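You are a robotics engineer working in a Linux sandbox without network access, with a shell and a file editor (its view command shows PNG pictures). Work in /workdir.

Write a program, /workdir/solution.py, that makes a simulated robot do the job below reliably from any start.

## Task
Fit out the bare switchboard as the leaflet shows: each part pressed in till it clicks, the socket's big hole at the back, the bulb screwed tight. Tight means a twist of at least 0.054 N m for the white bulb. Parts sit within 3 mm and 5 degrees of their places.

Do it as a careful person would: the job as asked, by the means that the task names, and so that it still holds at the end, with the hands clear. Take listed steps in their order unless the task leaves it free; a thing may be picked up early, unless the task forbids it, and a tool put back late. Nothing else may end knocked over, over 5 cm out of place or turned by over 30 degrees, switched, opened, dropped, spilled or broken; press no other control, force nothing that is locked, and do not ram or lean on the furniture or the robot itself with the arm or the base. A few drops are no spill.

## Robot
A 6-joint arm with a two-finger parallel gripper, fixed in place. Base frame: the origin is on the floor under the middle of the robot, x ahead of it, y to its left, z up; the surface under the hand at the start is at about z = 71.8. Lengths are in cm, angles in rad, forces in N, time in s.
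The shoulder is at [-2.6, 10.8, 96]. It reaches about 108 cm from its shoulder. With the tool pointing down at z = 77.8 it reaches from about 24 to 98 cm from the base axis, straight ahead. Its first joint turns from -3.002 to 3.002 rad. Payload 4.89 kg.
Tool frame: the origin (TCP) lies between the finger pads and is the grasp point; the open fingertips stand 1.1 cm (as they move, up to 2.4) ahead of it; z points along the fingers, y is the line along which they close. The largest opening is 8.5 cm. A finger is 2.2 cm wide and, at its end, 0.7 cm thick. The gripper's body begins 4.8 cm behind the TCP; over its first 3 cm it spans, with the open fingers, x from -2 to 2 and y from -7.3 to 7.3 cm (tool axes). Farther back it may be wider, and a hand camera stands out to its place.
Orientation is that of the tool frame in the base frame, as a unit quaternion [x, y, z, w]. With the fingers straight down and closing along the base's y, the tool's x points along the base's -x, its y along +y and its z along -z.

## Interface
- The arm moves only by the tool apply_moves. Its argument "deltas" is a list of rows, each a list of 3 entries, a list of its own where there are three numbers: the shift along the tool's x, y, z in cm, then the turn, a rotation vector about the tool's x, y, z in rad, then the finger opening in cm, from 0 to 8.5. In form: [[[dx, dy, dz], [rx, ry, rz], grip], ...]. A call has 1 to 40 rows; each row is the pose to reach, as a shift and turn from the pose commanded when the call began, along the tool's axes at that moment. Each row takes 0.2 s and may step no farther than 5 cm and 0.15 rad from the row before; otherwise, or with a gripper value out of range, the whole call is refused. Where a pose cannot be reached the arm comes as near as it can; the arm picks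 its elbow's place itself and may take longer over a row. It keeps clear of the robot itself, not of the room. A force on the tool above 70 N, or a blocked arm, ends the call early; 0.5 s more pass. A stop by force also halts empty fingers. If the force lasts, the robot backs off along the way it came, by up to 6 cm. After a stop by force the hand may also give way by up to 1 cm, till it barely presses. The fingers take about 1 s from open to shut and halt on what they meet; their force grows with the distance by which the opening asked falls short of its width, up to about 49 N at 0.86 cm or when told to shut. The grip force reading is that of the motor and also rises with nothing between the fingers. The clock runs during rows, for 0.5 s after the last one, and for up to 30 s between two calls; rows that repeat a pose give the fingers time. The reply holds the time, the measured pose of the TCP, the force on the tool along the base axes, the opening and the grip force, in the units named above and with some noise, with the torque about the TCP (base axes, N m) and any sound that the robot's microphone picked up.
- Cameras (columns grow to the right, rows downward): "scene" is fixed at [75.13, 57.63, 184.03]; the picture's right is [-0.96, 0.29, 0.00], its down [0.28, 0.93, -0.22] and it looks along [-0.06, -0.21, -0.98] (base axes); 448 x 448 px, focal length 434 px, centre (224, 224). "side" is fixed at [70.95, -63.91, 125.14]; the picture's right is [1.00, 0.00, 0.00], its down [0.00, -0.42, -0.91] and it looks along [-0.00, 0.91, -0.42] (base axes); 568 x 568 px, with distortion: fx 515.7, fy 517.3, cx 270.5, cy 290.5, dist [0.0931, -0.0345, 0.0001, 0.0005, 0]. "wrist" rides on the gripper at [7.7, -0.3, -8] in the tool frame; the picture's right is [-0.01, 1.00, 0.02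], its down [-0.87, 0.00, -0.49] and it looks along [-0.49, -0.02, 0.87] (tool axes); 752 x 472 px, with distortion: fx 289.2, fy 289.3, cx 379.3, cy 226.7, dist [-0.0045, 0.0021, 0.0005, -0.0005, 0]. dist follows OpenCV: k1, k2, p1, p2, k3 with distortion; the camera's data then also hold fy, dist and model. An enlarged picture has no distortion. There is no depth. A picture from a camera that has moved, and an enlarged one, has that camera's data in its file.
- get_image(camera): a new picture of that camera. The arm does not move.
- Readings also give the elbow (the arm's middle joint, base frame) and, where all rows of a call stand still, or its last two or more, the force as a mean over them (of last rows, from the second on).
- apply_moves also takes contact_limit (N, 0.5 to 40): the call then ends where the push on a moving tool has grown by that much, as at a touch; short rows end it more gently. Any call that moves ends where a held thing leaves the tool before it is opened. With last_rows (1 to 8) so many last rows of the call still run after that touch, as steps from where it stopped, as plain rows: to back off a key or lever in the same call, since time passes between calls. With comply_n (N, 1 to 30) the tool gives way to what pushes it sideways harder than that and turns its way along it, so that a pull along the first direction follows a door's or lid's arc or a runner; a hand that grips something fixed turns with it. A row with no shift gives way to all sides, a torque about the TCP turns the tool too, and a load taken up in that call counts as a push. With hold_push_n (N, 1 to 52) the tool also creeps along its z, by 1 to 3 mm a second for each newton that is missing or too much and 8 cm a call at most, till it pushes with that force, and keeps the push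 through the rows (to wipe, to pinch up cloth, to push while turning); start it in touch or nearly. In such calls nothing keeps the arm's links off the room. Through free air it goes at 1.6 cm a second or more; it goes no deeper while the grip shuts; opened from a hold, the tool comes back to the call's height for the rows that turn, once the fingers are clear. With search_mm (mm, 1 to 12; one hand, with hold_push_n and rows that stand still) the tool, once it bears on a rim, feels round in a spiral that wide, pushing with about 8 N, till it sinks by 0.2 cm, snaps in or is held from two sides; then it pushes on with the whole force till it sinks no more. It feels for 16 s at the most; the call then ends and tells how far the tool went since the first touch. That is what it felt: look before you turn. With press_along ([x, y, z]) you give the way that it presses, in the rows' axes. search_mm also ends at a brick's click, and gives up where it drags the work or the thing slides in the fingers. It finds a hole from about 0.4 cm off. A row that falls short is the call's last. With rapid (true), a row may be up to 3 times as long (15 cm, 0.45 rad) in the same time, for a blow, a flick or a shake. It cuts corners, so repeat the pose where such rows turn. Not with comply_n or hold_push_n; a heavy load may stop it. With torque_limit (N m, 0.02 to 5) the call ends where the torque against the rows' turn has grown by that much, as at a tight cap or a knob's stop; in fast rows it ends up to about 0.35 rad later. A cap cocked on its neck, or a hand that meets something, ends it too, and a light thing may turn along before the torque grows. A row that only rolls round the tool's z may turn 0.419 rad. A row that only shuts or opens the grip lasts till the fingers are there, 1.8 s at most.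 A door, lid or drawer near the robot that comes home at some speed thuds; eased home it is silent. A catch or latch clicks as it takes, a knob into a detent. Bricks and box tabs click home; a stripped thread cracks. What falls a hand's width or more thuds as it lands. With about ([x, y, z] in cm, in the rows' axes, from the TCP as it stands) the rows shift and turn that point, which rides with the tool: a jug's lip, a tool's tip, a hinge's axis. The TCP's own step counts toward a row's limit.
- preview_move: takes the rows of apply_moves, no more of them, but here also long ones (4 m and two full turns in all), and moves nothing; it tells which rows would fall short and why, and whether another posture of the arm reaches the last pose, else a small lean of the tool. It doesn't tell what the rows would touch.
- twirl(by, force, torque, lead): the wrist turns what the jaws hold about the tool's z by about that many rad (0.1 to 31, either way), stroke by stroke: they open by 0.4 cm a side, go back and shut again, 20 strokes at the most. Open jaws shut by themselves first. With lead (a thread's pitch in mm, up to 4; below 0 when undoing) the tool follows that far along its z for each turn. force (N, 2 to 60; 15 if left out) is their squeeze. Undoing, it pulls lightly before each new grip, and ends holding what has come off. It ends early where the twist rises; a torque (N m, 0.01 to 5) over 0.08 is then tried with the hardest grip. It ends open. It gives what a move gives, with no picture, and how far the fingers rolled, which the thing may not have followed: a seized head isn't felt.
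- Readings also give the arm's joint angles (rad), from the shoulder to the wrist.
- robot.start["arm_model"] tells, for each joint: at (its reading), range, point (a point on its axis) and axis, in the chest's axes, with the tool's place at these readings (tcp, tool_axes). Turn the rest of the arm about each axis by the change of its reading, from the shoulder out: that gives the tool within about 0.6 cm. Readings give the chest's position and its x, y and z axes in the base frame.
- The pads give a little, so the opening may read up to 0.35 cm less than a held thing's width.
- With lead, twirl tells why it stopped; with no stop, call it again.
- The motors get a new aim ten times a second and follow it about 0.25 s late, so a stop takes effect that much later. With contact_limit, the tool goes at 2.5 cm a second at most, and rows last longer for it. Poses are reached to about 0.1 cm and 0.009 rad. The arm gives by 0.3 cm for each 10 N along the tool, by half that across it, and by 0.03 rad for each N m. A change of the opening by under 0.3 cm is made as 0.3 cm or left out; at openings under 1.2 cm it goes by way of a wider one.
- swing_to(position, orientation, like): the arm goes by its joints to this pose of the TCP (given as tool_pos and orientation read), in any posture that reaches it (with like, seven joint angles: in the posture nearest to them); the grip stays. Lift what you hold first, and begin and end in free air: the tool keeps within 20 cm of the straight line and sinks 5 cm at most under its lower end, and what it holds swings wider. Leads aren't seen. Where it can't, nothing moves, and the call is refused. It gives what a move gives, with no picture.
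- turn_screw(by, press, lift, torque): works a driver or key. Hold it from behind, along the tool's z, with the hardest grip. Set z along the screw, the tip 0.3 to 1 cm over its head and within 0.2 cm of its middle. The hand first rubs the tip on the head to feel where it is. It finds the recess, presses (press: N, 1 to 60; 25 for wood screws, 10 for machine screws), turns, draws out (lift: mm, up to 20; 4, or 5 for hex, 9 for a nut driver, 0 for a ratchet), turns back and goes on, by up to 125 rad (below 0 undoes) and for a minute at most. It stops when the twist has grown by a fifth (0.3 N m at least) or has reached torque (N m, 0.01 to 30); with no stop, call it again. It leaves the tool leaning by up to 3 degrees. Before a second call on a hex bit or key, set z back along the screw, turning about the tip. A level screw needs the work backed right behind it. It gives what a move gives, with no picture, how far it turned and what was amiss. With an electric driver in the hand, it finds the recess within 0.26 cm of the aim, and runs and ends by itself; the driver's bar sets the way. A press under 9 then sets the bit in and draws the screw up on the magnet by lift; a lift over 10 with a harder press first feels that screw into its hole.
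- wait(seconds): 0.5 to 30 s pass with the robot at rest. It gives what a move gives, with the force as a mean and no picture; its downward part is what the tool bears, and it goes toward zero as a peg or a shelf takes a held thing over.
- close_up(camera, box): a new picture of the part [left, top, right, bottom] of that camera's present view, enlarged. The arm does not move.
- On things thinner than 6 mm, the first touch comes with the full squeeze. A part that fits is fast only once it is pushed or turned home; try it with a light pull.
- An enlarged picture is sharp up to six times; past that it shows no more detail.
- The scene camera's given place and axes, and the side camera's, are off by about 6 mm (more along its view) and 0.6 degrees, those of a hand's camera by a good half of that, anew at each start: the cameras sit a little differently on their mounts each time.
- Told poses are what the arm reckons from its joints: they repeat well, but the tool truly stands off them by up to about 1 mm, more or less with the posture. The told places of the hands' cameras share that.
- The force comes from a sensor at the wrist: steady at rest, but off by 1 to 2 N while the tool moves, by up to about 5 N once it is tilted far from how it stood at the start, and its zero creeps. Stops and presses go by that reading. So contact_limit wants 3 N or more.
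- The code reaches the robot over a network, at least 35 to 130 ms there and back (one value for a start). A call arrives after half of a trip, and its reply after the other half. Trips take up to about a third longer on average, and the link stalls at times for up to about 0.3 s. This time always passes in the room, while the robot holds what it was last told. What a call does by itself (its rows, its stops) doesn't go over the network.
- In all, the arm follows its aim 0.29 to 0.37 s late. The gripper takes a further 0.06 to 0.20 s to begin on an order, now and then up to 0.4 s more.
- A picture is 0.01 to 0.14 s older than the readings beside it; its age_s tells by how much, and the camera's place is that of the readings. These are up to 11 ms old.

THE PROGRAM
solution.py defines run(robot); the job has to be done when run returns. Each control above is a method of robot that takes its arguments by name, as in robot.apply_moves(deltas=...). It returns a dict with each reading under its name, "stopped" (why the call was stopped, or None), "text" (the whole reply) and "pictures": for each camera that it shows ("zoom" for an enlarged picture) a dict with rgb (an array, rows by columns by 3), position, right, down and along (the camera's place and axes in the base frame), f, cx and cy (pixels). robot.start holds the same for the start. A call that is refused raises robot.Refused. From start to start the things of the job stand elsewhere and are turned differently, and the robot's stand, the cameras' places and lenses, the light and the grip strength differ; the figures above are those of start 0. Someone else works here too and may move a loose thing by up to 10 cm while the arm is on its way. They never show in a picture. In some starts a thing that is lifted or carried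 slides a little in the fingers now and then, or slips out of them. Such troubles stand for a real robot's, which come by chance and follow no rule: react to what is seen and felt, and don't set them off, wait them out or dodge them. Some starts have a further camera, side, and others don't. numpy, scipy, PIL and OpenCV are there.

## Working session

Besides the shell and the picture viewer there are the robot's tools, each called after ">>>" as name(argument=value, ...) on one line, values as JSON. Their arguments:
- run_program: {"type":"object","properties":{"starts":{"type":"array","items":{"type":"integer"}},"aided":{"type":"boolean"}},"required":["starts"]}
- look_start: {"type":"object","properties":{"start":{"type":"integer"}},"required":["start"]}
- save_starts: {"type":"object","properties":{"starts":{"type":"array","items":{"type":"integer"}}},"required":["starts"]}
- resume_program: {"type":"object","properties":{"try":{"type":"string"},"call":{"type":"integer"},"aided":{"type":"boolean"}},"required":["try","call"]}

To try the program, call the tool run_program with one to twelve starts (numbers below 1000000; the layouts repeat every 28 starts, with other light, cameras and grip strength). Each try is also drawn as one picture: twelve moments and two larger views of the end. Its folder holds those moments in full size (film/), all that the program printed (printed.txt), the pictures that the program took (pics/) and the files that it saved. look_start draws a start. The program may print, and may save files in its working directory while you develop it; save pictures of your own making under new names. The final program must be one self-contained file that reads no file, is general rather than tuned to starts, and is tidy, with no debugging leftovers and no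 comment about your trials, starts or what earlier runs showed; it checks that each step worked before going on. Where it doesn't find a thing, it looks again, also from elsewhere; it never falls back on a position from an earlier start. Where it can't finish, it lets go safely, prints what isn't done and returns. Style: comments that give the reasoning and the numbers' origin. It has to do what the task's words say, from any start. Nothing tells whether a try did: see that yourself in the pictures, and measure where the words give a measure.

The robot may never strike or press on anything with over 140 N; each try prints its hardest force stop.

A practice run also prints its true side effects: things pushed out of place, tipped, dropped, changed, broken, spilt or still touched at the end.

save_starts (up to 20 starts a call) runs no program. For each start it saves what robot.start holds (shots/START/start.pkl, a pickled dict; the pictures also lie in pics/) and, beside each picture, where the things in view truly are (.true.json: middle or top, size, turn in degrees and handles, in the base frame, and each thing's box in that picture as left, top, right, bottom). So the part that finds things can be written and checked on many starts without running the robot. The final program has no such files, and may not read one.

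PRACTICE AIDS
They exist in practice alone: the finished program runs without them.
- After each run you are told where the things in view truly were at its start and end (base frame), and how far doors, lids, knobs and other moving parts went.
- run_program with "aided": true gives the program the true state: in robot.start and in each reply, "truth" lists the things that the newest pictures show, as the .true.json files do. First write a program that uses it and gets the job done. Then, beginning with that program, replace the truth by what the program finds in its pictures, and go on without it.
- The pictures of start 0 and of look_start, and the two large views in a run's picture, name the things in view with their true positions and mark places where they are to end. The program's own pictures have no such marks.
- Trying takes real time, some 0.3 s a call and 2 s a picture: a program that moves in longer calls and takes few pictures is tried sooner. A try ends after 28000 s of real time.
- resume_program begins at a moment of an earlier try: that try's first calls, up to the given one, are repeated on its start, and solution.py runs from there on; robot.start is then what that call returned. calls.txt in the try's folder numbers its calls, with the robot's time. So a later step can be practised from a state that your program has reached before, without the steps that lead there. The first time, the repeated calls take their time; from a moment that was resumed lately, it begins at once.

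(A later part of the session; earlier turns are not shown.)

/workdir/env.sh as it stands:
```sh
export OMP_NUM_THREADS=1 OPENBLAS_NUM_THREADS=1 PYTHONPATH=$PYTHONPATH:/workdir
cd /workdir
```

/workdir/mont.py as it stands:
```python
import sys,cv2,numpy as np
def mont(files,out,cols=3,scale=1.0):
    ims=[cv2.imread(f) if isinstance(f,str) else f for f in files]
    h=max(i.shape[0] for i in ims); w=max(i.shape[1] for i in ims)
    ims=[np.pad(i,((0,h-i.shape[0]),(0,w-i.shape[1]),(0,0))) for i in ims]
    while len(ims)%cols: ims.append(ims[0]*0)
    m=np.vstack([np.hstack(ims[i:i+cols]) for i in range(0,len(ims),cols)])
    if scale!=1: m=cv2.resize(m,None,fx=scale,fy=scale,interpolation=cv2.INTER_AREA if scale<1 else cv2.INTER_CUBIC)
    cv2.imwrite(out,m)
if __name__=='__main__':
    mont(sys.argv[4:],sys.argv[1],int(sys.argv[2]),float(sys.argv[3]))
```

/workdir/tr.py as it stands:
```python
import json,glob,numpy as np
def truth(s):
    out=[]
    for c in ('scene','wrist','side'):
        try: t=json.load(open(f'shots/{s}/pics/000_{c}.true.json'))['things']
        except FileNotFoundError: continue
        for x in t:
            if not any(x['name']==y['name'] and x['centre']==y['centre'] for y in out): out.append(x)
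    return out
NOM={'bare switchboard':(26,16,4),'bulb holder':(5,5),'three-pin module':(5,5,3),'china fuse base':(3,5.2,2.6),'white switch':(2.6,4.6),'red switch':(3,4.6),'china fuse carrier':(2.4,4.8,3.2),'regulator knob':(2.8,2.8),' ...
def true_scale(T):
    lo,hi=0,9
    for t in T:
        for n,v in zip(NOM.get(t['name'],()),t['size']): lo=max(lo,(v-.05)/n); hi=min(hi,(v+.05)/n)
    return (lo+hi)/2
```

>>> run_program(starts=[447,448,449,450,451,452,453,454,455,456,457,458])

```text
start 447: the program ran to its end; ended at 954 s after 514 calls; force stops 0; side effects: none; picture: runs/036_start447/film.png
truly, at the start (base frame, cm): bare switchboard middle [69.0, 33.4, 74.7], turned -34.0 degrees; bulb holder middle [41.1, 72.8, 75.6], turned 75.0 degrees; three-pin module middle [44.7, 66.0, 75.0], turned -102.0 degrees; china fuse base middle [53.6, 49.9, 74.8], turned 63.0 degrees; pilot lamp middle [37.2, 63.0, 74.6], turned 150.0 degrees; white switch middle [34.2, 70.5, 75.0], turned 55.0 degrees; white switch middle [45.8, 46.9, 75.0], turned 76.0 degrees; fan regulator middle [48.0, 77.0, 75.2], turned 72.0 degrees; red switch middle [43.2, 57.5, 75.0], turned 157.0 degrees; china fuse carrier middle [54.6, 62.1, 75.1], turned 118.0 degrees; regulator knob middle [29.0, 67.3, 73.7], turned 42.0 degrees; blue adaptor middle [51.0, 69.3, 75.3], turned -62.0 degrees; white bulb middle [63.3, 59.9, 75.0], turned 83.0 degrees
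truly, at the end (base frame, cm): bare switchboard middle [69.0, 33.4, 74.7], turned -34.0 degrees; bulb holder middle [63.8, 41.0, 77.4], turned 30.0 degrees; three-pin module middle [78.0, 31.5, 76.8], turned -34.0 degrees; china fuse base middle [69.2, 37.4, 76.6], turned 146.0 degrees; pilot lamp middle [73.1, 34.8, 76.8], turned 147.0 degrees; white switch middle [58.4, 35.7, 76.8], turned -34.0 degrees; white switch middle [62.4, 33.0, 76.8], turned 146.0 degrees; fan regulator middle [68.0, 29.3, 77.0], turned 146.0 degrees; red switch middle [73.9, 25.4, 76.8], turned 146.0 degrees; china fuse carrier middle [69.2, 37.4, 78.6], turned 145.0 degrees; regulator knob middle [68.0, 29.3, 78.7], turned 37.0 degrees; blue adaptor middle [78.1, 31.7, 78.7], turned -34.0 degrees; white bulb middle [63.9, 41.0, 81.5], turned 115.0 degrees; fittings board middle [46.6, 62.4, 73.6], turned -62.0 degrees
truly, parts that move: matchbox tray slides from 0 (shut) to 35 (open) mm: 0 at the start, 0 to 0 on the way, 0 at the end
Trying again: the white switch is no longer where it was.
Each part has clicked in, and the bulb is tight.

start 448: the program ran to its end; ended at 894 s after 534 calls; force stops 0; side effects: none; picture: runs/036_start448/film.png
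truly, at the start (base frame, cm): bare switchboard middle [69.4, 37.1, 73.7], turned -31.0 degrees; bulb holder middle [43.6, 61.9, 74.5], turned -55.0 degrees; three-pin module middle [47.6, 74.9, 74.0], turned -175.0 degrees; china fuse base middle [45.9, 54.1, 73.8], turned 121.0 degrees; pilot lamp middle [40.6, 51.1, 73.6], turned -44.0 degrees; white switch middle [31.2, 59.1, 73.2], turned 35.0 degrees; white switch middle [46.4, 47.6, 74.0], turned 136.0 degrees; fan regulator middle [39.2, 68.3, 74.2], turned -55.0 degrees; red switch middle [53.1, 50.0, 74.0], turned 32.0 degrees; china fuse carrier middle [53.3, 60.4, 74.1], turned 123.0 degrees; regulator knob middle [36.5, 60.8, 73.5], turned 100.0 degrees; blue adaptor middle [49.1, 66.6, 74.3], turned -55.0 degrees; white bulb middle [62.4, 59.3, 73.6], turned 160.0 degrees; fittings board middle [45.8, 59.8, 72.7], turned -55.0 degrees
truly, at the end (base frame, cm): bare switchboard middle [69.4, 37.1, 73.7], turned -31.0 degrees; bulb holder middle [64.3, 43.9, 76.2], turned -56.0 degrees; three-pin module middle [77.9, 35.7, 75.7], turned -31.0 degrees; china fuse base middle [69.5, 40.8, 75.5], turned 149.0 degrees; pilot lamp middle [73.2, 38.6, 75.6], turned 176.0 degrees; white switch middle [63.3, 36.4, 75.6], turned -31.0 degrees; white switch middle [59.5, 38.7, 75.6], turned 149.0 degrees; fan regulator middle [68.7, 33.2, 75.8], turned -121.0 degrees; red switch middle [74.3, 29.8, 75.6], turned -31.0 degrees; china fuse carrier middle [69.5, 40.8, 77.3], turned 149.0 degrees; regulator knob middle [68.7, 33.2, 77.4], turned 25.0 degrees; blue adaptor middle [78.0, 35.8, 77.5], turned -31.0 degrees; white bulb middle [64.3, 43.9, 80.0], turned -88.0 degrees; fittings board middle [45.8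, 59.8, 72.7], turned -55.0 degrees
truly, parts that move: matchbox tray slides from 0 (shut) to 34 (open) mm: 0 at the start, 0 to 0 on the way, 0 at the end
Trying again: the fuse carrier met something on its way to the seat.
Trying again: the fuse carrier met something on its way to the seat.
Trying again: the fuse carrier met something on its way to the seat.
Each part has clicked in, and the bulb is tight.

start 449: the program ran to its end; ended at 921 s after 508 calls; force stops 0; side effects: none; picture: runs/036_start449/film.png
truly, at the start (base frame, cm): bare switchboard middle [69.8, 36.1, 73.6], turned -53.0 degrees; bulb holder middle [41.8, 70.2, 74.5], turned -103.0 degrees; three-pin module middle [48.0, 76.3, 73.9], turned -86.0 degrees; china fuse base middle [61.9, 59.5, 73.8], turned 83.0 degrees; pilot lamp middle [49.0, 56.7, 73.5], turned 74.0 degrees; white switch middle [38.9, 76.1, 73.1], turned -33.0 degrees; white switch middle [57.2, 51.9, 73.9], turned -38.0 degrees; fan regulator middle [48.3, 64.3, 74.1], turned -178.0 degrees; red switch middle [54.7, 62.8, 73.9], turned -153.0 degrees; china fuse carrier middle [60.0, 68.3, 74.0], turned 143.0 degrees; regulator knob middle [39.1, 57.6, 72.6], turned 136.0 degrees; blue adaptor middle [53.9, 73.0, 74.2], turned -37.0 degrees; white bulb middle [65.8, 64.0, 76.0], turned -40.0 degrees
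truly, at the end (base frame, cm): bare switchboard middle [69.8, 36.1, 73.6], turned -53.0 degrees; bulb holder middle [67.5, 44.6, 76.2], turned -157.0 degrees; three-pin module middle [77.3, 31.5, 75.7], turned -54.0 degrees; china fuse base middle [71.3, 39.6, 75.5], turned -53.0 degrees; pilot lamp middle [73.9, 36.0, 75.6], turned 101.0 degrees; white switch middle [63.7, 37.8, 75.6], turned -53.0 degrees; white switch middle [60.9, 41.5, 75.6], turned -53.0 degrees; fan regulator middle [67.6, 32.6, 75.9], turned -144.0 degrees; red switch middle [71.6, 27.2, 75.6], turned 127.0 degrees; china fuse carrier middle [71.3, 39.6, 77.3], turned 126.0 degrees; regulator knob middle [67.6, 32.6, 77.5], turned 85.0 degrees; blue adaptor middle [77.5, 31.6, 77.5], turned -54.0 degrees; white bulb middle [67.5, 44.6, 80.2], turned 141.0 degrees
truly, parts that move: matchbox tray slides from 0 (shut) to 35 (open) mm: 0 at the start, 0 to 0 on the way, 0 at the end
Trying again: stopped on the way: stopped in row 4: the held thing left the tool; the commanded pose is now the measured one.
Looking for the adaptor.
Each part has clicked in, and the bulb is tight.

start 450: the program ran to its end; ended at 999 s after 542 calls; force stops 0; side effects: none; picture: runs/036_start450/film.png
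truly, at the start (base frame, cm): bare switchboard middle [67.6, 43.3, 74.7], turned -38.0 degrees; bulb holder middle [37.9, 65.3, 75.5], turned 163.0 degrees; three-pin module middle [38.0, 81.1, 75.0], turned 76.0 degrees; china fuse base middle [41.1, 56.7, 74.8], turned -100.0 degrees; pilot lamp middle [37.5, 48.9, 73.8], turned 106.0 degrees; white switch middle [29.3, 68.1, 75.0], turned -14.0 degrees; white switch middle [44.5, 46.7, 75.0], turned 120.0 degrees; fan regulator middle [34.4, 71.0, 75.2], turned -61.0 degrees; red switch middle [49.2, 51.8, 75.0], turned -179.0 degrees; china fuse carrier middle [54.0, 67.7, 74.3], turned 49.0 degrees; regulator knob middle [34.1, 59.7, 74.5], turned -131.0 degrees; blue adaptor middle [43.3, 71.3, 75.3], turned -44.0 degrees; white bulb middle [53.8, 61.2, 77.0], turned 66.0 degrees; fittings board middle [41.4, 63.8, 73.7], turned -44.0 degrees
truly, at the end (base frame, cm): bare switchboard middle [67.6, 43.2, 74.7], turned -39.0 degrees; bulb holder middle [63.3, 50.7, 77.2], turned 127.0 degrees; three-pin module middle [75.8, 40.7, 76.7], turned -38.0 degrees; china fuse base middle [68.1, 46.9, 76.5], turned -39.0 degrees; pilot lamp middle [71.5, 44.2, 76.6], turned -150.0 degrees; white switch middle [57.9, 46.2, 76.7], turned -39.0 degrees; white switch middle [61.4, 43.3, 76.7], turned 141.0 degrees; fan regulator middle [66.3, 39.4, 76.9], turned -129.0 degrees; red switch middle [71.5, 35.3, 76.7], turned 141.0 degrees; china fuse carrier middle [68.1, 46.9, 78.3], turned -38.0 degrees; regulator knob middle [66.3, 39.4, 78.5], turned -155.0 degrees; blue adaptor middle [75.9, 40.9, 78.5], turned -38.0 degrees; white bulb middle [63.3, 50.7, 81.1], turned -72.0 degrees; fittings board middle [41.4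, 63.8, 73.7], turned -44.0 degrees
truly, parts that move: matchbox tray slides from 0 (shut) to 34 (open) mm: 0 at the start, 0 to 0 on the way, 0 at the end; brass gas spindle turns from 0 (shut) to 160 (open) degrees: 0 at the start, 0 to 0 on the way, 0 at the end; minus key slides from 0 (shut) to 2 (open) mm: -0 at the start, -0 to -0 on the way, -0 at the end
Trying again: the fuse carrier has slipped out of the fingers.
Looking for the fuse carrier.
Each part has clicked in, and the bulb is tight.

start 451: the program ran to its end; ended at 968 s after 534 calls; force stops 0; side effects: none; picture: runs/036_start451/film.png
truly, at the start (base frame, cm): bare switchboard middle [82.4, 34.2, 74.2], turned -67.0 degrees; bulb holder middle [55.1, 75.0, 75.0], turned -121.0 degrees; three-pin module middle [56.0, 58.3, 74.5], turned 50.0 degrees; china fuse base middle [59.8, 35.2, 73.5], turned -130.0 degrees; pilot lamp middle [67.0, 68.0, 73.2], turned 30.0 degrees; white switch middle [42.4, 62.4, 74.4], turned -176.0 degrees; white switch middle [56.3, 42.7, 74.4], turned 36.0 degrees; fan regulator middle [47.8, 67.5, 74.7], turned -134.0 degrees; red switch middle [59.7, 51.0, 74.4], turned -88.0 degrees; china fuse carrier middle [64.8, 58.3, 74.6], turned 128.0 degrees; regulator knob middle [52.8, 62.8, 73.9], turned 149.0 degrees; blue adaptor middle [73.6, 56.0, 74.0], turned -48.0 degrees; white bulb middle [69.3, 52.4, 76.6], turned -61.0 degrees
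truly, at the end (base frame, cm): bare switchboard middle [82.3, 34.2, 74.2], turned -67.0 degrees; bulb holder middle [82.2, 43.3, 76.8], turned 171.0 degrees; three-pin module middle [88.7, 27.8, 76.3], turned -67.0 degrees; china fuse base middle [84.7, 37.4, 76.1], turned -67.0 degrees; pilot lamp middle [86.4, 33.1, 76.2], turned -86.0 degrees; white switch middle [76.7, 37.4, 76.2], turned 113.0 degrees; white switch middle [74.9, 41.8, 76.2], turned 113.0 degrees; fan regulator middle [79.3, 31.3, 76.4], turned 113.0 degrees; red switch middle [81.9, 24.9, 76.2], turned -67.0 degrees; china fuse carrier middle [84.7, 37.4, 78.0], turned 113.0 degrees; regulator knob middle [79.3, 31.3, 78.1], turned 77.0 degrees; blue adaptor middle [88.8, 27.8, 78.2], turned -67.0 degrees; white bulb middle [82.2, 43.3, 80.9], turned 175.0 degrees
truly, parts that move: power key slides from 0 (shut) to 2 (open) mm: -0 at the start, -0 to -0 on the way, -0 at the end; matchbox tray slides from 0 (shut) to 36 (open) mm: 0 at the start, 0 to 0 on the way, 0 at the end; minus key slides from 0 (shut) to 2 (open) mm: -0 at the start, -0 to -0 on the way, -0 at the end; plus key slides from 0 (shut) to 2 (open) mm: -0 at the start, -0 to -0 on the way, -0 at the end
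Each part has clicked in, and the bulb is tight.

start 452: the program ran to its end; ended at 954 s after 538 calls; force stops 0; side effects: none; picture: runs/036_start452/film.png
truly, at the start (base frame, cm): bare switchboard middle [79.2, 37.3, 74.5], turned -62.0 degrees; bulb holder middle [41.9, 58.0, 75.3], turned 62.0 degrees; three-pin module middle [49.4, 71.9, 74.1], turned -38.0 degrees; china fuse base middle [55.5, 41.9, 74.6], turned -167.0 degrees; pilot lamp middle [58.9, 62.1, 73.9], turned 20.0 degrees; white switch middle [34.9, 54.4, 74.8], turned -15.0 degrees; white switch middle [52.5, 49.0, 74.8], turned -142.0 degrees; fan regulator middle [49.4, 55.9, 75.0], turned -83.0 degrees; red switch middle [60.3, 44.6, 74.8], turned 66.0 degrees; china fuse carrier middle [45.5, 40.4, 73.8], turned -115.0 degrees; regulator knob middle [41.6, 68.2, 73.5], turned 141.0 degrees; blue adaptor middle [53.2, 61.0, 75.1], turned -40.0 degrees; white bulb middle [64.2, 51.5, 76.8], turned 126.0 degrees
truly, at the end (base frame, cm): bare switchboard middle [79.2, 37.3, 74.5], turned -62.0 degrees; bulb holder middle [78.2, 45.8, 77.0], turned 0.0 degrees; three-pin module middle [85.8, 31.8, 76.5], turned -62.0 degrees; china fuse base middle [81.1, 40.5, 76.3], turned 118.0 degrees; pilot lamp middle [83.1, 36.7, 76.5], turned -58.0 degrees; white switch middle [73.6, 39.8, 76.5], turned -62.0 degrees; white switch middle [71.4, 43.8, 76.5], turned 118.0 degrees; fan regulator middle [76.6, 34.3, 76.7], turned -151.0 degrees; red switch middle [79.7, 28.5, 76.5], turned -61.0 degrees; china fuse carrier middle [81.1, 40.5, 78.1], turned -61.0 degrees; regulator knob middle [76.6, 34.3, 78.3], turned 170.0 degrees; blue adaptor middle [85.9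, 31.9, 78.3], turned -61.0 degrees; white bulb middle [78.2, 45.8, 80.9], turned -93.0 degrees; fittings board middle [51.7, 53.4, 73.5], turned -40.0 degrees
truly, parts that move: power key slides from 0 (shut) to 2 (open) mm: -0 at the start, -0 to -0 on the way, -0 at the end; matchbox tray slides from 0 (shut) to 34 (open) mm: 0 at the start, 0 to 0 on the way, 0 at the end; minus key slides from 0 (shut) to 2 (open) mm: -0 at the start, -0 to -0 on the way, -0 at the end; plus key slides from 0 (shut) to 2 (open) mm: -0 at the start, -0 to -0 on the way, -0 at the end
Each part has clicked in, and the bulb is tight.

start 453: the program ran to its end; ended at 807 s after 460 calls; force stops 0; side effects: none; picture: runs/036_start453/film.png
truly, at the start (base frame, cm): bare switchboard middle [74.6, 42.6, 74.3], turned -47.0 degrees; bulb holder middle [35.3, 53.8, 75.2], turned 41.0 degrees; three-pin module middle [40.2, 76.5, 74.6], turned 170.0 degrees; china fuse base middle [48.4, 55.0, 74.4], turned 114.0 degrees; pilot lamp middle [41.2, 53.0, 74.5], turned 154.0 degrees; white switch middle [34.2, 61.9, 74.5], turned -7.0 degrees; white switch middle [44.6, 49.0, 74.5], turned 106.0 degrees; fan regulator middle [43.0, 60.5, 74.8], turned -135.0 degrees; red switch middle [55.1, 50.2, 74.5], turned 89.0 degrees; china fuse carrier middle [53.4, 62.9, 74.7], turned 142.0 degrees; regulator knob middle [51.5, 43.1, 74.0], turned -121.0 degrees; blue adaptor middle [41.2, 68.2, 74.9], turned -38.0 degrees; white bulb middle [54.9, 71.2, 74.1], turned 176.0 degrees; fittings board middle [45.6, 59.8, 73.1], turned -38.0 degrees
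truly, at the end (base frame, cm): bare switchboard middle [74.6, 42.6, 74.3], turned -46.0 degrees; bulb holder middle [71.1, 51.4, 77.0], turned 20.0 degrees; three-pin module middle [83.3, 38.7, 76.5], turned -46.0 degrees; china fuse base middle [75.8, 46.6, 76.3], turned 134.0 degrees; pilot lamp middle [79.1, 43.1, 76.4], turned 108.0 degrees; white switch middle [67.9, 43.7, 76.4], turned -47.0 degrees; white switch middle [64.5, 47.3, 76.4], turned 134.0 degrees; fan regulator middle [72.7, 38.6, 76.6], turned 134.0 degrees; red switch middle [77.7, 33.4, 76.4], turned -46.0 degrees; china fuse carrier middle [75.8, 46.6, 78.2], turned 134.0 degrees; regulator knob middle [72.7, 38.6, 78.4], turned -122.0 degrees; blue adaptor middle [83.4, 38.8, 78.4], turned -46.0 degrees; white bulb middle [71.1, 51.4, 81.3], turned -73.0 degrees; fittings board middle [45.6, 59.8, 73.1], turned -38.0 degrees
truly, parts that move: matchbox tray slides from 0 (shut) to 35 (open) mm: 0 at the start, 0 to 0 on the way, 0 at the end; plus key slides from 0 (shut) to 2 (open) mm: -0 at the start, -0 to -0 on the way, -0 at the end
Each part has clicked in, and the bulb is tight.

start 454: the program ran to its end; ended at 913 s after 517 calls; force stops 0; side effects: none; picture: runs/036_start454/film.png
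truly, at the start (base frame, cm): bare switchboard middle [77.5, 44.0, 74.4], turned -45.0 degrees; bulb holder middle [47.0, 58.0, 75.3], turned -146.0 degrees; three-pin module middle [48.9, 80.9, 74.7], turned 36.0 degrees; china fuse base middle [50.8, 67.7, 74.5], turned -134.0 degrees; pilot lamp middle [36.0, 65.6, 74.2], turned -93.0 degrees; white switch middle [35.8, 69.7, 74.7], turned -122.0 degrees; white switch middle [56.1, 50.1, 74.7], turned -122.0 degrees; fan regulator middle [42.9, 75.8, 74.9], turned -29.0 degrees; red switch middle [56.1, 61.8, 74.7], turned 56.0 degrees; china fuse carrier middle [62.0, 72.8, 74.8], turned 40.0 degrees; regulator knob middle [40.8, 63.7, 74.1], turned -113.0 degrees; blue adaptor middle [54.6, 74.6, 75.0], turned -45.0 degrees; white bulb middle [66.4, 62.7, 77.0], turned 12.0 degrees
truly, at the end (base frame, cm): bare switchboard middle [77.5, 44.0, 74.4], turned -45.0 degrees; bulb holder middle [73.6, 53.2, 77.3], turned -177.0 degrees; three-pin module middle [86.6, 40.1, 76.7], turned -45.0 degrees; china fuse base middle [78.6, 48.2, 76.4], turned 135.0 degrees; pilot lamp middle [82.1, 44.6, 76.6], turned -45.0 degrees; white switch middle [70.5, 45.0, 76.6], turned 135.0 degrees; white switch middle [66.8, 48.7, 76.6], turned 135.0 degrees; fan regulator middle [75.6, 39.8, 76.8], turned 45.0 degrees; red switch middle [80.9, 34.5, 76.6], turned 135.0 degrees; china fuse carrier middle [78.6, 48.2, 78.5], turned -46.0 degrees; regulator knob middle [75.6, 39.8, 78.7], turned -144.0 degrees; blue adaptor middle [86.7, 40.2, 78.8], turned -45.0 degrees; white bulb middle [73.6, 53.2, 81.7], turned 163.0 degrees
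truly, parts that move: matchbox tray slides from 0 (shut) to 34 (open) mm: 0 at the start, 0 to 0 on the way, 0 at the end; minus key slides from 0 (shut) to 2 (open) mm: -0 at the start, -0 to -0 on the way, -0 at the end
Trying again: the white switch is no longer where it was.
Trying again: the white switch has slipped out of the fingers.
Each part has clicked in, and the bulb is tight.

start 455: the program ran to its end; ended at 513 s after 144 calls; force stops 0; side effects: none; picture: runs/036_start455/film.png
truly, at the start (base frame, cm): bare switchboard middle [83.1, 45.3, 74.5], turned -59.0 degrees; bulb holder middle [51.3, 80.0, 75.4], turned -57.0 degrees; three-pin module middle [46.7, 72.2, 74.8], turned -57.0 degrees; china fuse base middle [60.4, 61.0, 74.6], turned 118.0 degrees; pilot lamp middle [50.1, 62.4, 74.3], turned 129.0 degrees; white switch middle [38.6, 69.3, 74.7], turned 76.0 degrees; white switch middle [55.3, 50.2, 74.7], turned -84.0 degrees; fan regulator middle [53.1, 68.4, 75.0], turned -47.0 degrees; red switch middle [63.8, 56.7, 74.7], turned 106.0 degrees; china fuse carrier middle [62.4, 50.3, 74.5], turned 139.0 degrees; regulator knob middle [68.6, 69.5, 73.8], turned -170.0 degrees; blue adaptor middle [57.8, 73.3, 75.1], turned -46.0 degrees; white bulb middle [69.0, 61.4, 77.0], turned -90.0 degrees
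truly, at the end (base frame, cm): bare switchboard middle [82.8, 44.9, 74.5], turned -60.0 degrees; bulb holder middle [51.4, 76.9, 75.4], turned -57.0 degrees; three-pin module middle [46.7, 72.2, 74.8], turned -57.0 degrees; china fuse base middle [60.4, 61.0, 74.6], turned 118.0 degrees; pilot lamp middle [50.2, 62.6, 74.3], turned 80.0 degrees; white switch middle [38.6, 69.3, 74.7], turned 76.0 degrees; white switch middle [55.3, 50.2, 74.7], turned -84.0 degrees; fan regulator middle [53.1, 68.4, 75.0], turned -47.0 degrees; red switch middle [63.8, 56.7, 74.7], turned 106.0 degrees; china fuse carrier middle [62.4, 50.3, 74.5], turned 139.0 degrees; regulator knob middle [68.6, 69.5, 73.8], turned -170.0 degrees; blue adaptor middle [57.8, 73.3, 75.1], turned -46.0 degrees; white bulb middle [69.0, 61.4, 77.0], turned -90.0 degrees; blue jar lid middle [102.6, 53.6, 84.2], turned -44.0 degrees; eggshell half middle [94.3, 55.0, 73.5], turned -105.0 degrees; turmeric jar middle [102.6, 53.6, 78.5], turned -44.0 degrees
truly, parts that move: matchbox tray slides from 0 (shut) to 38 (open) mm: 0 at the start, 0 to 0 on the way, 0 at the end
Trying again: the bulb holder is no longer where it was.
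Looking for the bulb holder.
Looking for the bulb holder.
Looking for the bulb holder.
Giving up: the bulb holder is nowhere to be seen.
Not done: the bulb holder is not fitted; the socket is not fitted; the fuse base is not fitted; the pilot lamp is not fitted; the white switch is not fitted; the white switch is not fitted; the regulator is not fitted; the red switch is not fitted; the fuse carrier is not fitted; the knob is not fitted; the adaptor is not fitted; the bulb is not fitted.

start 456: the program ran to its end; ended at 975 s after 542 calls; force stops 0; side effects: none; picture: runs/036_start456/film.png
truly, at the start (base frame, cm): bare switchboard middle [75.1, 49.2, 73.4], turned -39.0 degrees; bulb holder middle [36.3, 74.0, 74.2], turned -126.0 degrees; three-pin module middle [40.6, 80.5, 73.7], turned -149.0 degrees; china fuse base middle [47.5, 61.5, 73.5], turned 55.0 degrees; pilot lamp middle [31.1, 65.5, 72.7], turned -162.0 degrees; white switch middle [36.6, 61.8, 73.6], turned 24.0 degrees; white switch middle [48.8, 51.8, 73.6], turned -14.0 degrees; fan regulator middle [40.3, 67.2, 73.8], turned 70.0 degrees; red switch middle [53.3, 58.6, 73.6], turned 121.0 degrees; china fuse carrier middle [50.2, 82.6, 72.6], turned -174.0 degrees; regulator knob middle [44.0, 55.8, 73.1], turned -130.0 degrees; blue adaptor middle [47.0, 74.9, 73.9], turned -52.0 degrees; white bulb middle [56.7, 64.0, 75.6], turned 174.0 degrees
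truly, at the end (base frame, cm): bare switchboard middle [68.7, 48.8, 73.4], turned -36.0 degrees; bulb holder middle [64.1, 56.1, 75.9], turned -155.0 degrees; three-pin module middle [77.1, 46.6, 75.4], turned -36.0 degrees; china fuse base middle [69.1, 52.5, 75.2], turned 144.0 degrees; pilot lamp middle [72.6, 49.9, 75.3], turned -55.0 degrees; white switch middle [58.9, 51.3, 75.3], turned -36.0 degrees; white switch middle [62.5, 48.7, 75.3], turned -36.0 degrees; fan regulator middle [67.6, 44.9, 75.5], turned 144.0 degrees; red switch middle [72.9, 41.0, 75.3], turned 143.0 degrees; china fuse carrier middle [69.1, 52.5, 77.0], turned 143.0 degrees; regulator knob middle [67.6, 44.9, 77.1], turned -135.0 degrees; blue adaptor middle [77.2, 46.8, 77.2], turned -36.0 degrees; white bulb middle [64.1, 56.1, 79.7], turned 84.0 degrees
truly, parts that move: power key slides from 0 (shut) to 2 (open) mm: -0 at the start, -0 to -0 on the way, -0 at the end; matchbox tray slides from 0 (shut) to 37 (open) mm: 0 at the start, 0 to 0 on the way, 0 at the end
Each part has clicked in, and the bulb is tight.

start 457: the program ran to its end; ended at 951 s after 501 calls; force stops 0; side effects: none; picture: runs/036_start457/film.png
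truly, at the start (base frame, cm): bare switchboard middle [70.1, 42.5, 74.0], turned 44.0 degrees; bulb holder middle [45.3, 61.9, 74.9], turned -62.0 degrees; three-pin module middle [45.5, 79.7, 74.3], turned 180.0 degrees; china fuse base middle [49.3, 57.2, 74.1], turned 104.0 degrees; pilot lamp middle [38.7, 56.3, 73.8], turned 2.0 degrees; white switch middle [33.0, 67.7, 74.2], turned 143.0 degrees; white switch middle [48.6, 47.5, 74.2], turned 105.0 degrees; fan regulator middle [39.2, 72.1, 74.5], turned -29.0 degrees; red switch middle [56.0, 53.5, 74.2], turned 121.0 degrees; china fuse carrier middle [56.3, 63.8, 74.4], turned 130.0 degrees; regulator knob middle [34.0, 62.2, 73.7], turned -5.0 degrees; blue adaptor middle [50.9, 70.4, 74.6], turned -50.0 degrees; white bulb middle [61.5, 57.7, 76.5], turned -141.0 degrees; fittings board middle [47.9, 62.2, 72.8], turned -50.0 degrees
truly, at the end (base frame, cm): bare switchboard middle [65.2, 41.1, 74.0], turned 45.0 degrees; bulb holder middle [56.2, 37.3, 76.8], turned -94.0 degrees; three-pin module middle [69.1, 50.0, 76.2], turned 45.0 degrees; china fuse base middle [61.1, 42.1, 76.0], turned 45.0 degrees; pilot lamp middle [64.6, 45.6, 76.2], turned 118.0 degrees; white switch middle [64.2, 34.1, 76.2], turned 45.0 degrees; white switch middle [60.6, 30.5, 76.2], turned 45.0 degrees; fan regulator middle [69.3, 39.2, 76.4], turned 45.0 degrees; red switch middle [74.6, 44.4, 76.2], turned 45.0 degrees; china fuse carrier middle [61.1, 42.1, 78.0], turned 44.0 degrees; regulator knob middle [69.3, 39.2, 78.2], turned -36.0 degrees; blue adaptor middle [69.0, 50.1, 78.2], turned 45.0 degrees; white bulb middle [56.2, 37.3, 81.1], turned -29.0 degrees; fittings board middle [47.9, 62.2, 72.8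], turned -50.0 degrees
truly, parts that move: matchbox tray slides from 0 (shut) to 33 (open) mm: 0 at the start, 0 to 0 on the way, 0 at the end
Each part has clicked in, and the bulb is tight.

start 458: the program ran to its end; ended at 957 s after 539 calls; force stops 1, the hardest at 70 N; side effects: none; picture: runs/036_start458/film.png
truly, at the start (base frame, cm): bare switchboard middle [82.2, 34.0, 74.3], turned -55.0 degrees; bulb holder middle [48.7, 66.4, 75.2], turned -150.0 degrees; three-pin module middle [38.4, 59.4, 74.4], turned 100.0 degrees; china fuse base middle [55.9, 46.9, 74.4], turned 79.0 degrees; pilot lamp middle [60.3, 40.8, 74.2], turned 106.0 degrees; white switch middle [41.6, 51.4, 74.6], turned -28.0 degrees; white switch middle [57.1, 38.2, 74.6], turned 121.0 degrees; fan regulator middle [52.5, 52.5, 74.8], turned 106.0 degrees; red switch middle [64.5, 42.3, 74.6], turned 40.0 degrees; china fuse carrier middle [50.2, 44.4, 74.3], turned -169.0 degrees; regulator knob middle [46.1, 50.8, 74.1], turned 43.0 degrees; blue adaptor middle [60.7, 63.4, 74.1], turned -135.0 degrees; white bulb middle [65.9, 61.9, 74.2], turned -68.0 degrees; fittings board middle [53.9, 52.1, 73.2], turned -43.0 degrees
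truly, at the end (base frame, cm): bare switchboard middle [82.1, 34.0, 74.3], turned -55.0 degrees; bulb holder middle [80.1, 42.6, 76.9], turned 156.0 degrees; three-pin module middle [89.5, 29.1, 76.4], turned -56.0 degrees; china fuse base middle [83.7, 37.4, 76.2], turned 125.0 degrees; pilot lamp middle [86.3, 33.8, 76.3], turned 100.0 degrees; white switch middle [73.4, 39.7, 76.3], turned -55.0 degrees; white switch middle [76.1, 35.9, 76.3], turned 125.0 degrees; fan regulator middle [79.8, 30.6, 76.6], turned 35.0 degrees; red switch middle [83.6, 25.0, 76.3], turned -55.0 degrees; china fuse carrier middle [83.7, 37.4, 78.0], turned -55.0 degrees; regulator knob middle [79.8, 30.6, 78.2], turned 63.0 degrees; blue adaptor middle [89.7, 29.2, 78.2], turned -55.0 degrees; white bulb middle [80.2, 42.6, 80.9], turned -170.0 degrees; fittings board middle [53.9, 52.1, 73.2], turned -43.0 degrees
truly, parts that move: matchbox tray slides from 0 (shut) to 35 (open) mm: 0 at the start, 0 to 0 on the way, 0 at the end
Each part has clicked in, and the bulb is tight.
```

View /workdir/runs/036_start455/film.png

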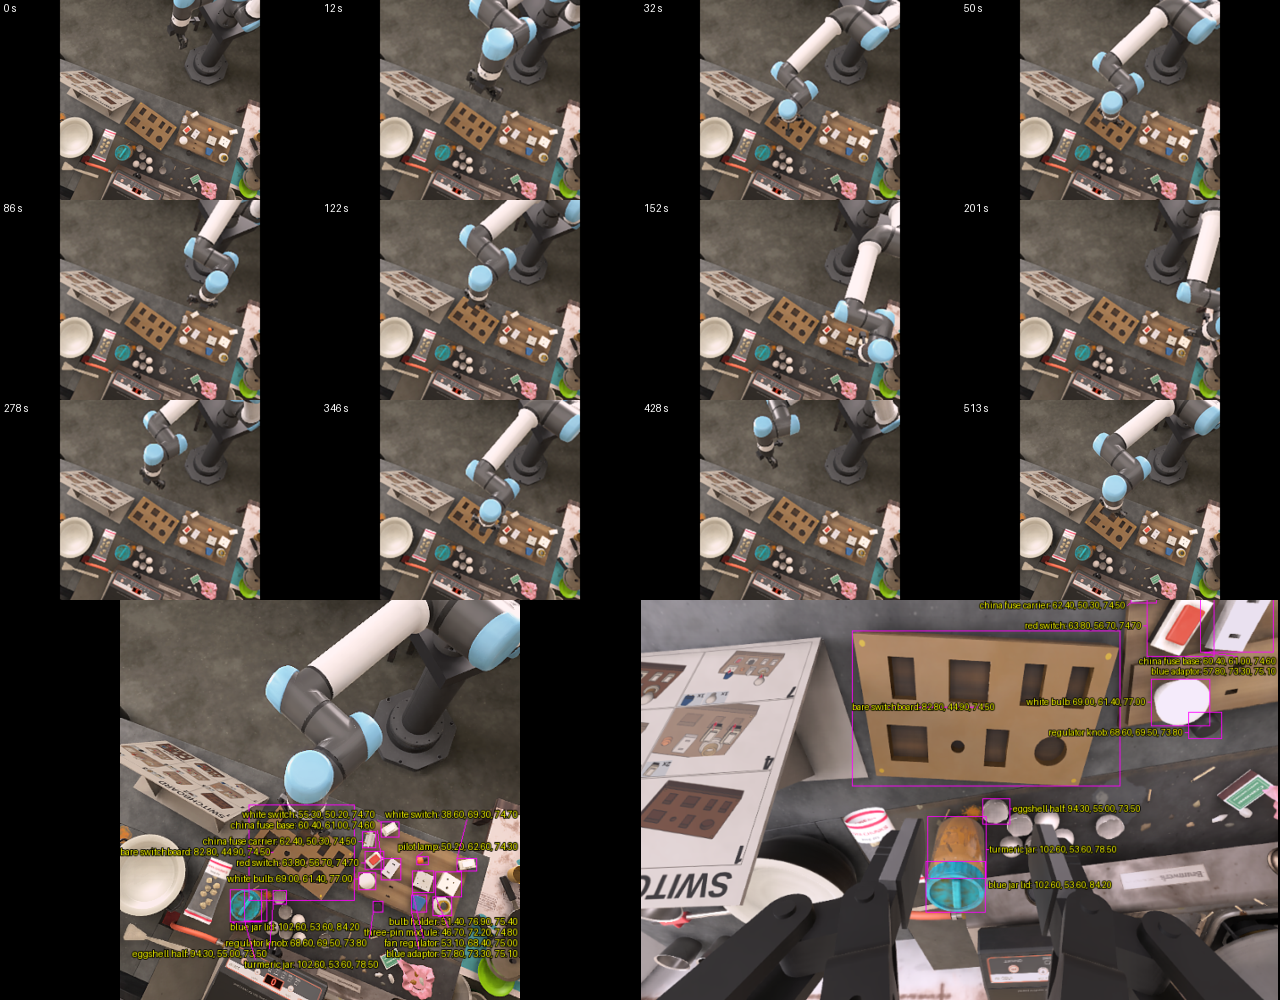

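```bash
cd /workdir; cat lib.py showc.py; ls runs/036_start455 runs/036_start455/pics | head -150; cut -c1-150 runs/036_start455/calls.txt | head -150
```

```text
import glob,pickle,sys,time,json
for _f in sorted(glob.glob('/workdir/src/*.py')): exec(compile(open(_f).read(),_f,'exec'))
from mont import mont
from tr import truth,true_scale
np.set_printoptions(precision=2,suppress=True,linewidth=200)
cv2.setNumThreads(1)
TN={'three-pin module':'socket','china fuse base':'fuse base','fan regulator':'regulator','china fuse carrier':'fuse carrier','regulator knob':'knob','blue adaptor':'adaptor','white bulb':'bulb'}
def draw(sh,T,v,im=None,col=(0,255,0)):
    im=v.rgb[...,::-1].copy() if im is None else im
    idx,_=sh.edges_seen(apply(inverse(T),v.eye)); d=sh.tangent[idx]*sh.length[idx,None]*.3
    for a,b in zip(v.project(apply(T,sh.point[idx]-d)),v.project(apply(T,sh.point[idx]+d))): cv2.line(im,tuple((a*16).astype(int)),tuple((b*16).astype(int)),col,1,cv2.LINE_AA,4)
    return im
class Fake:
    def __init__(s,start): s.start=start
def shot(s): return pickle.load(open(f'/workdir/shots/{s}/start.pkl','rb'))
def load(run):
    d=pickle.load(open(glob.glob(f'/workdir/runs/{run}')[-1]+'/data.pkl','rb'))
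    for p in d['pics']: p['rgb']=cv2.imdecode(p['rgb'],1)
    return d
def hview(d,i):
    p=d['pics'][i]; v=View(p,d['mount']); tool=v.told@inverse(d['bracket'])
    for lo,hi in hand_boxes(np.clip(p['grip'],0,8.5))[:12]: v.cover(apply(tool,grid(*zip(lo-.08,hi+.08))))
    return v
def shade(v): return (v.rgb[...,::-1]*(.55+.45*v.free[...,None])+(1-v.free[...,None])*[60,0,0]).astype('u1').copy()
def rpic(run,n):
    f=glob.glob(f'/workdir/runs/{run}/pics/{n:03d}_*.png')[-1]; p=json.load(open(f[:-3]+'json')); p['rgb']=cv2.imread(f)[...,::-1]; return p
def callpics(run):
    """call number -> picture number"""
    d=glob.glob(f'/workdir/runs/{run}')[-1]
    cs=[(int(l.split()[0]),float(l.split()[1])) for l in open(d+'/calls.txt') if 'close_up' in l or 'get_image' in l]
    ps=sorted(int(f.split('/')[-1].split('_')[0]) for f in glob.glob(d+'/pics/*.png')); ps=[p for p in ps if p]
    return [(c,t,p) for (c,t),p in zip(cs,ps)]
import re
def rig(run):
    d=glob.glob(f'/workdir/runs/{run}')[-1]; s=shot(int(run.split('start')[1])); a=Arm(Fake(s)); br=inverse(a.pose)@camera_pose(s['pictures']['wrist'])
    L=open(d+'/printed.txt').read(); x=np.array(re.findall(r'calibration \[(.*?)\]',L)[-1].split(),float); t=float(re.search(r'touch (\S+)',L).group(1))
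    return br,shifted(pose(turn(x[4:7]),x[7:10]),-t*br[2,:3])
def snaps(run): return pickle.load(open(f'/workdir/runs/{run}/snaps.pkl','rb'))
def jobat(run,call):
    d=snaps(run)[call]; j=Job.__new__(Job); j.arm=Arm(Fake(shot(0))); j.eyes=Eyes.__new__(Eyes); j.eyes.bracket=d['bracket']; j.eyes.arm=j.arm; restore(j,d); j.arm.state=dict(j.arm.state,grip_width=d['width']); return j
def viewat(run,call):
    return jobat(run,call).eyes.from_hand(rpic(run,[p for c,t,p in callpics(run) if c==call][0]))
def say(*a): sys.stdout.write(' '.join(str(round(float(i),2) if isinstance(i,(float,np.floating)) else i) for i in a)+'\n')
def reinspect(run,calls,radius=11,lost=None):
    """replay an inspect; returns job, views, found"""
    j=jobat(run,calls[0]); vs=[viewat(run,c) for c in calls]; it=iter(vs); j.look=lambda *a,**k:next(it)
    return j,vs,j.inspect(vs[0].on_level(vs[0].size/2,j.table+2),radius,lost)
def crop(im,v,p,r=4):
    c=v.project(p); h=r*v.density(p); M=np.array([[200/h,0,200-c[0]*200/h],[0,200/h,200-c[1]*200/h]]); return cv2.warpAffine(im,M,(400,400),flags=cv2.INTER_CUBIC)
"""showc.py cols scale run:call,call ... """
from lib import *
ims=[]
for a in sys.argv[3:]:
    run,cs=a.split(':'); m={c:p for c,t,p in callpics(run)}
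    for c in cs.split(','):
        im=rpic(run,m[int(c)])['rgb'][...,::-1].copy(); cv2.putText(im,f'{run} c{c}',(5,30),0,1,(0,255,255),2); ims.append(im)
mont(ims,'v/a.png',int(sys.argv[1]),float(sys.argv[2]))
runs/036_start455:
calls.txt
film
film.png
pics
printed.txt
solution.py

runs/036_start455/pics:
000_scene.json
000_scene.png
000_side.json
000_side.png
000_wrist.json
000_wrist.png
001_wrist.json
001_wrist.png
002_scene.json
002_scene.png
005_wrist.json
005_wrist.png
008_zoom.json
008_zoom.png
011_zoom.json
011_zoom.png
013_zoom.json
013_zoom.png
017_zoom.json
017_zoom.png
020_zoom.json
020_zoom.png
031_zoom.json
031_zoom.png
033_zoom.json
033_zoom.png
036_zoom.json
036_zoom.png
038_zoom.json
038_zoom.png
041_zoom.json
041_zoom.png
044_zoom.json
044_zoom.png
046_zoom.json
046_zoom.png
049_zoom.json
049_zoom.png
059_zoom.json
059_zoom.png
061_zoom.json
061_zoom.png
063_zoom.json
063_zoom.png
066_zoom.json
066_zoom.png
070_zoom.json
070_zoom.png
073_zoom.json
073_zoom.png
075_zoom.json
075_zoom.png
077_zoom.json
077_zoom.png
080_zoom.json
080_zoom.png
082_zoom.json
082_zoom.png
085_zoom.json
085_zoom.png
087_zoom.json
087_zoom.png
090_zoom.json
090_zoom.png
092_zoom.json
092_zoom.png
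094_zoom.json
094_zoom.png
096_zoom.json
096_zoom.png
099_zoom.json
099_zoom.png
102_zoom.json
102_zoom.png
104_zoom.json
104_zoom.png
107_zoom.json
107_zoom.png
109_zoom.json
109_zoom.png
111_zoom.json
111_zoom.png
113_zoom.json
113_zoom.png
115_zoom.json
115_zoom.png
118_zoom.json
118_zoom.png
120_zoom.json
120_zoom.png
123_zoom.json
123_zoom.png
125_zoom.json
125_zoom.png
128_zoom.json
128_zoom.png
130_zoom.json
130_zoom.png
133_zoom.json
133_zoom.png
135_zoom.json
135_zoom.png
138_zoom.json
138_zoom.png
140_zoom.json
140_zoom.png
143_zoom.json
143_zoom.png
145_zoom.json
145_zoom.png
148_zoom.json
148_zoom.png
150_zoom.json
150_zoom.png
152_zoom.json
152_zoom.png
154_zoom.json
154_zoom.png
157_zoom.json
157_zoom.png
159_zoom.json
159_zoom.png
161_zoom.json
161_zoom.png
163_zoom.json
163_zoom.png
165_zoom.json
165_zoom.png
174_zoom.json
174_zoom.png
1 0.1 s get_image
2 0.2 s get_image
3 6.4 s apply_moves
4 6.5 s get_image
5 11.8 s apply_moves
6 11.9 s close_up
7 16.8 s apply_moves
8 16.9 s close_up
9 21.1 s apply_moves
10 21.2 s close_up
11 27.0 s apply_moves
12 28.5 s apply_moves
13 28.6 s close_up
14 32.4 s apply_moves
15 32.5 s close_up
16 38.8 s apply_moves
17 40.2 s apply_moves
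18 41.8 s apply_moves
19 44.8 s apply_moves
20 46.1 s apply_moves
21 48.5 s apply_moves
22 50.3 s apply_moves
23 50.5 s close_up
24 54.4 s apply_moves
25 54.5 s close_up
26 57.8 s apply_moves
27 57.9 s close_up
28 60.8 s apply_moves
29 60.9 s close_up
30 63.2 s apply_moves
31 63.3 s close_up
32 86.1 s apply_moves
33 86.2 s close_up
34 88.5 s apply_moves
35 88.6 s close_up
36 107.3 s apply_moves
37 107.4 s close_up
38 109.9 s apply_moves
39 111.6 s apply_moves
40 114.8 s apply_moves
41 115.9 s apply_moves
42 117.5 s apply_moves
43 119.5 s apply_moves
44 121.8 s apply_moves
45 121.9 s close_up
46 125.2 s apply_moves
47 125.3 s close_up
48 127.4 s apply_moves
49 127.5 s close_up
50 131.8 s apply_moves
51 131.9 s close_up
52 133.1 s apply_moves
53 134.9 s apply_moves
54 138.4 s apply_moves
55 138.5 s close_up
56 141.8 s apply_moves
57 141.9 s close_up
58 144.0 s apply_moves
59 144.2 s close_up
60 148.7 s apply_moves
61 148.8 s close_up
62 151.9 s apply_moves
63 152.1 s close_up
64 154.3 s apply_moves
65 154.4 s close_up
66 176.8 s apply_moves
67 176.9 s close_up
68 179.0 s apply_moves
69 179.2 s close_up
70 189.6 s apply_moves
71 189.7 s close_up
72 192.6 s apply_moves
73 192.7 s close_up
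74 195.9 s apply_moves
75 196.1 s close_up
76 198.9 s apply_moves
77 199.1 s close_up
78 201.3 s apply_moves
79 201.4 s close_up
80 233.2 s apply_moves
81 233.3 s close_up
82 235.6 s apply_moves
83 235.7 s close_up
84 251.1 s apply_moves
85 251.2 s close_up
86 254.2 s apply_moves
87 254.3 s close_up
88 257.5 s apply_moves
89 257.6 s close_up
90 261.7 s apply_moves
91 261.8 s close_up
92 264.1 s apply_moves
93 264.2 s close_up
94 278.0 s apply_moves
95 278.1 s close_up
96 280.4 s apply_moves
97 280.5 s close_up
98 296.8 s apply_moves
99 296.9 s close_up
100 299.2 s apply_moves
101 299.3 s close_up
102 325.7 s apply_moves
103 325.9 s close_up
104 328.1 s apply_moves
105 328.2 s close_up
106 345.7 s apply_moves
107 345.8 s close_up
108 348.1 s apply_moves
109 348.2 s close_up
110 370.2 s apply_moves
111 370.4 s close_up
112 373.4 s apply_moves
113 373.6 s close_up
114 395.3 s apply_moves
115 395.4 s close_up
116 397.7 s apply_moves
117 397.8 s close_up
118 428.4 s apply_moves
119 428.6 s close_up
120 430.8 s apply_moves
121 430.9 s close_up
122 444.4 s apply_moves
123 444.5 s close_up
124 446.8 s apply_moves
125 446.9 s close_up
126 475.4 s apply_moves
127 475.5 s close_up
128 477.8 s apply_moves
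129 477.9 s close_up
130 485.5 s apply_moves
131 485.6 s close_up
132 487.9 s apply_moves
133 488.1 s close_up
134 498.0 s apply_moves
135 498.1 s close_up
136 500.5 s apply_moves
137 502.2 s apply_moves
138 505.2 s apply_moves
139 506.3 s apply_moves
140 507.7 s apply_moves
141 509.6 s apply_moves
142 511.9 s apply_moves
143 512.1 s close_up
144 513.1 s apply_moves
```

```bash
cd /workdir && . ./env.sh && python3 showc.py 3 0.8 036_start455:47,49,51,57,59,61,63,65,67,69,77,79
```

```text
(no output)
```

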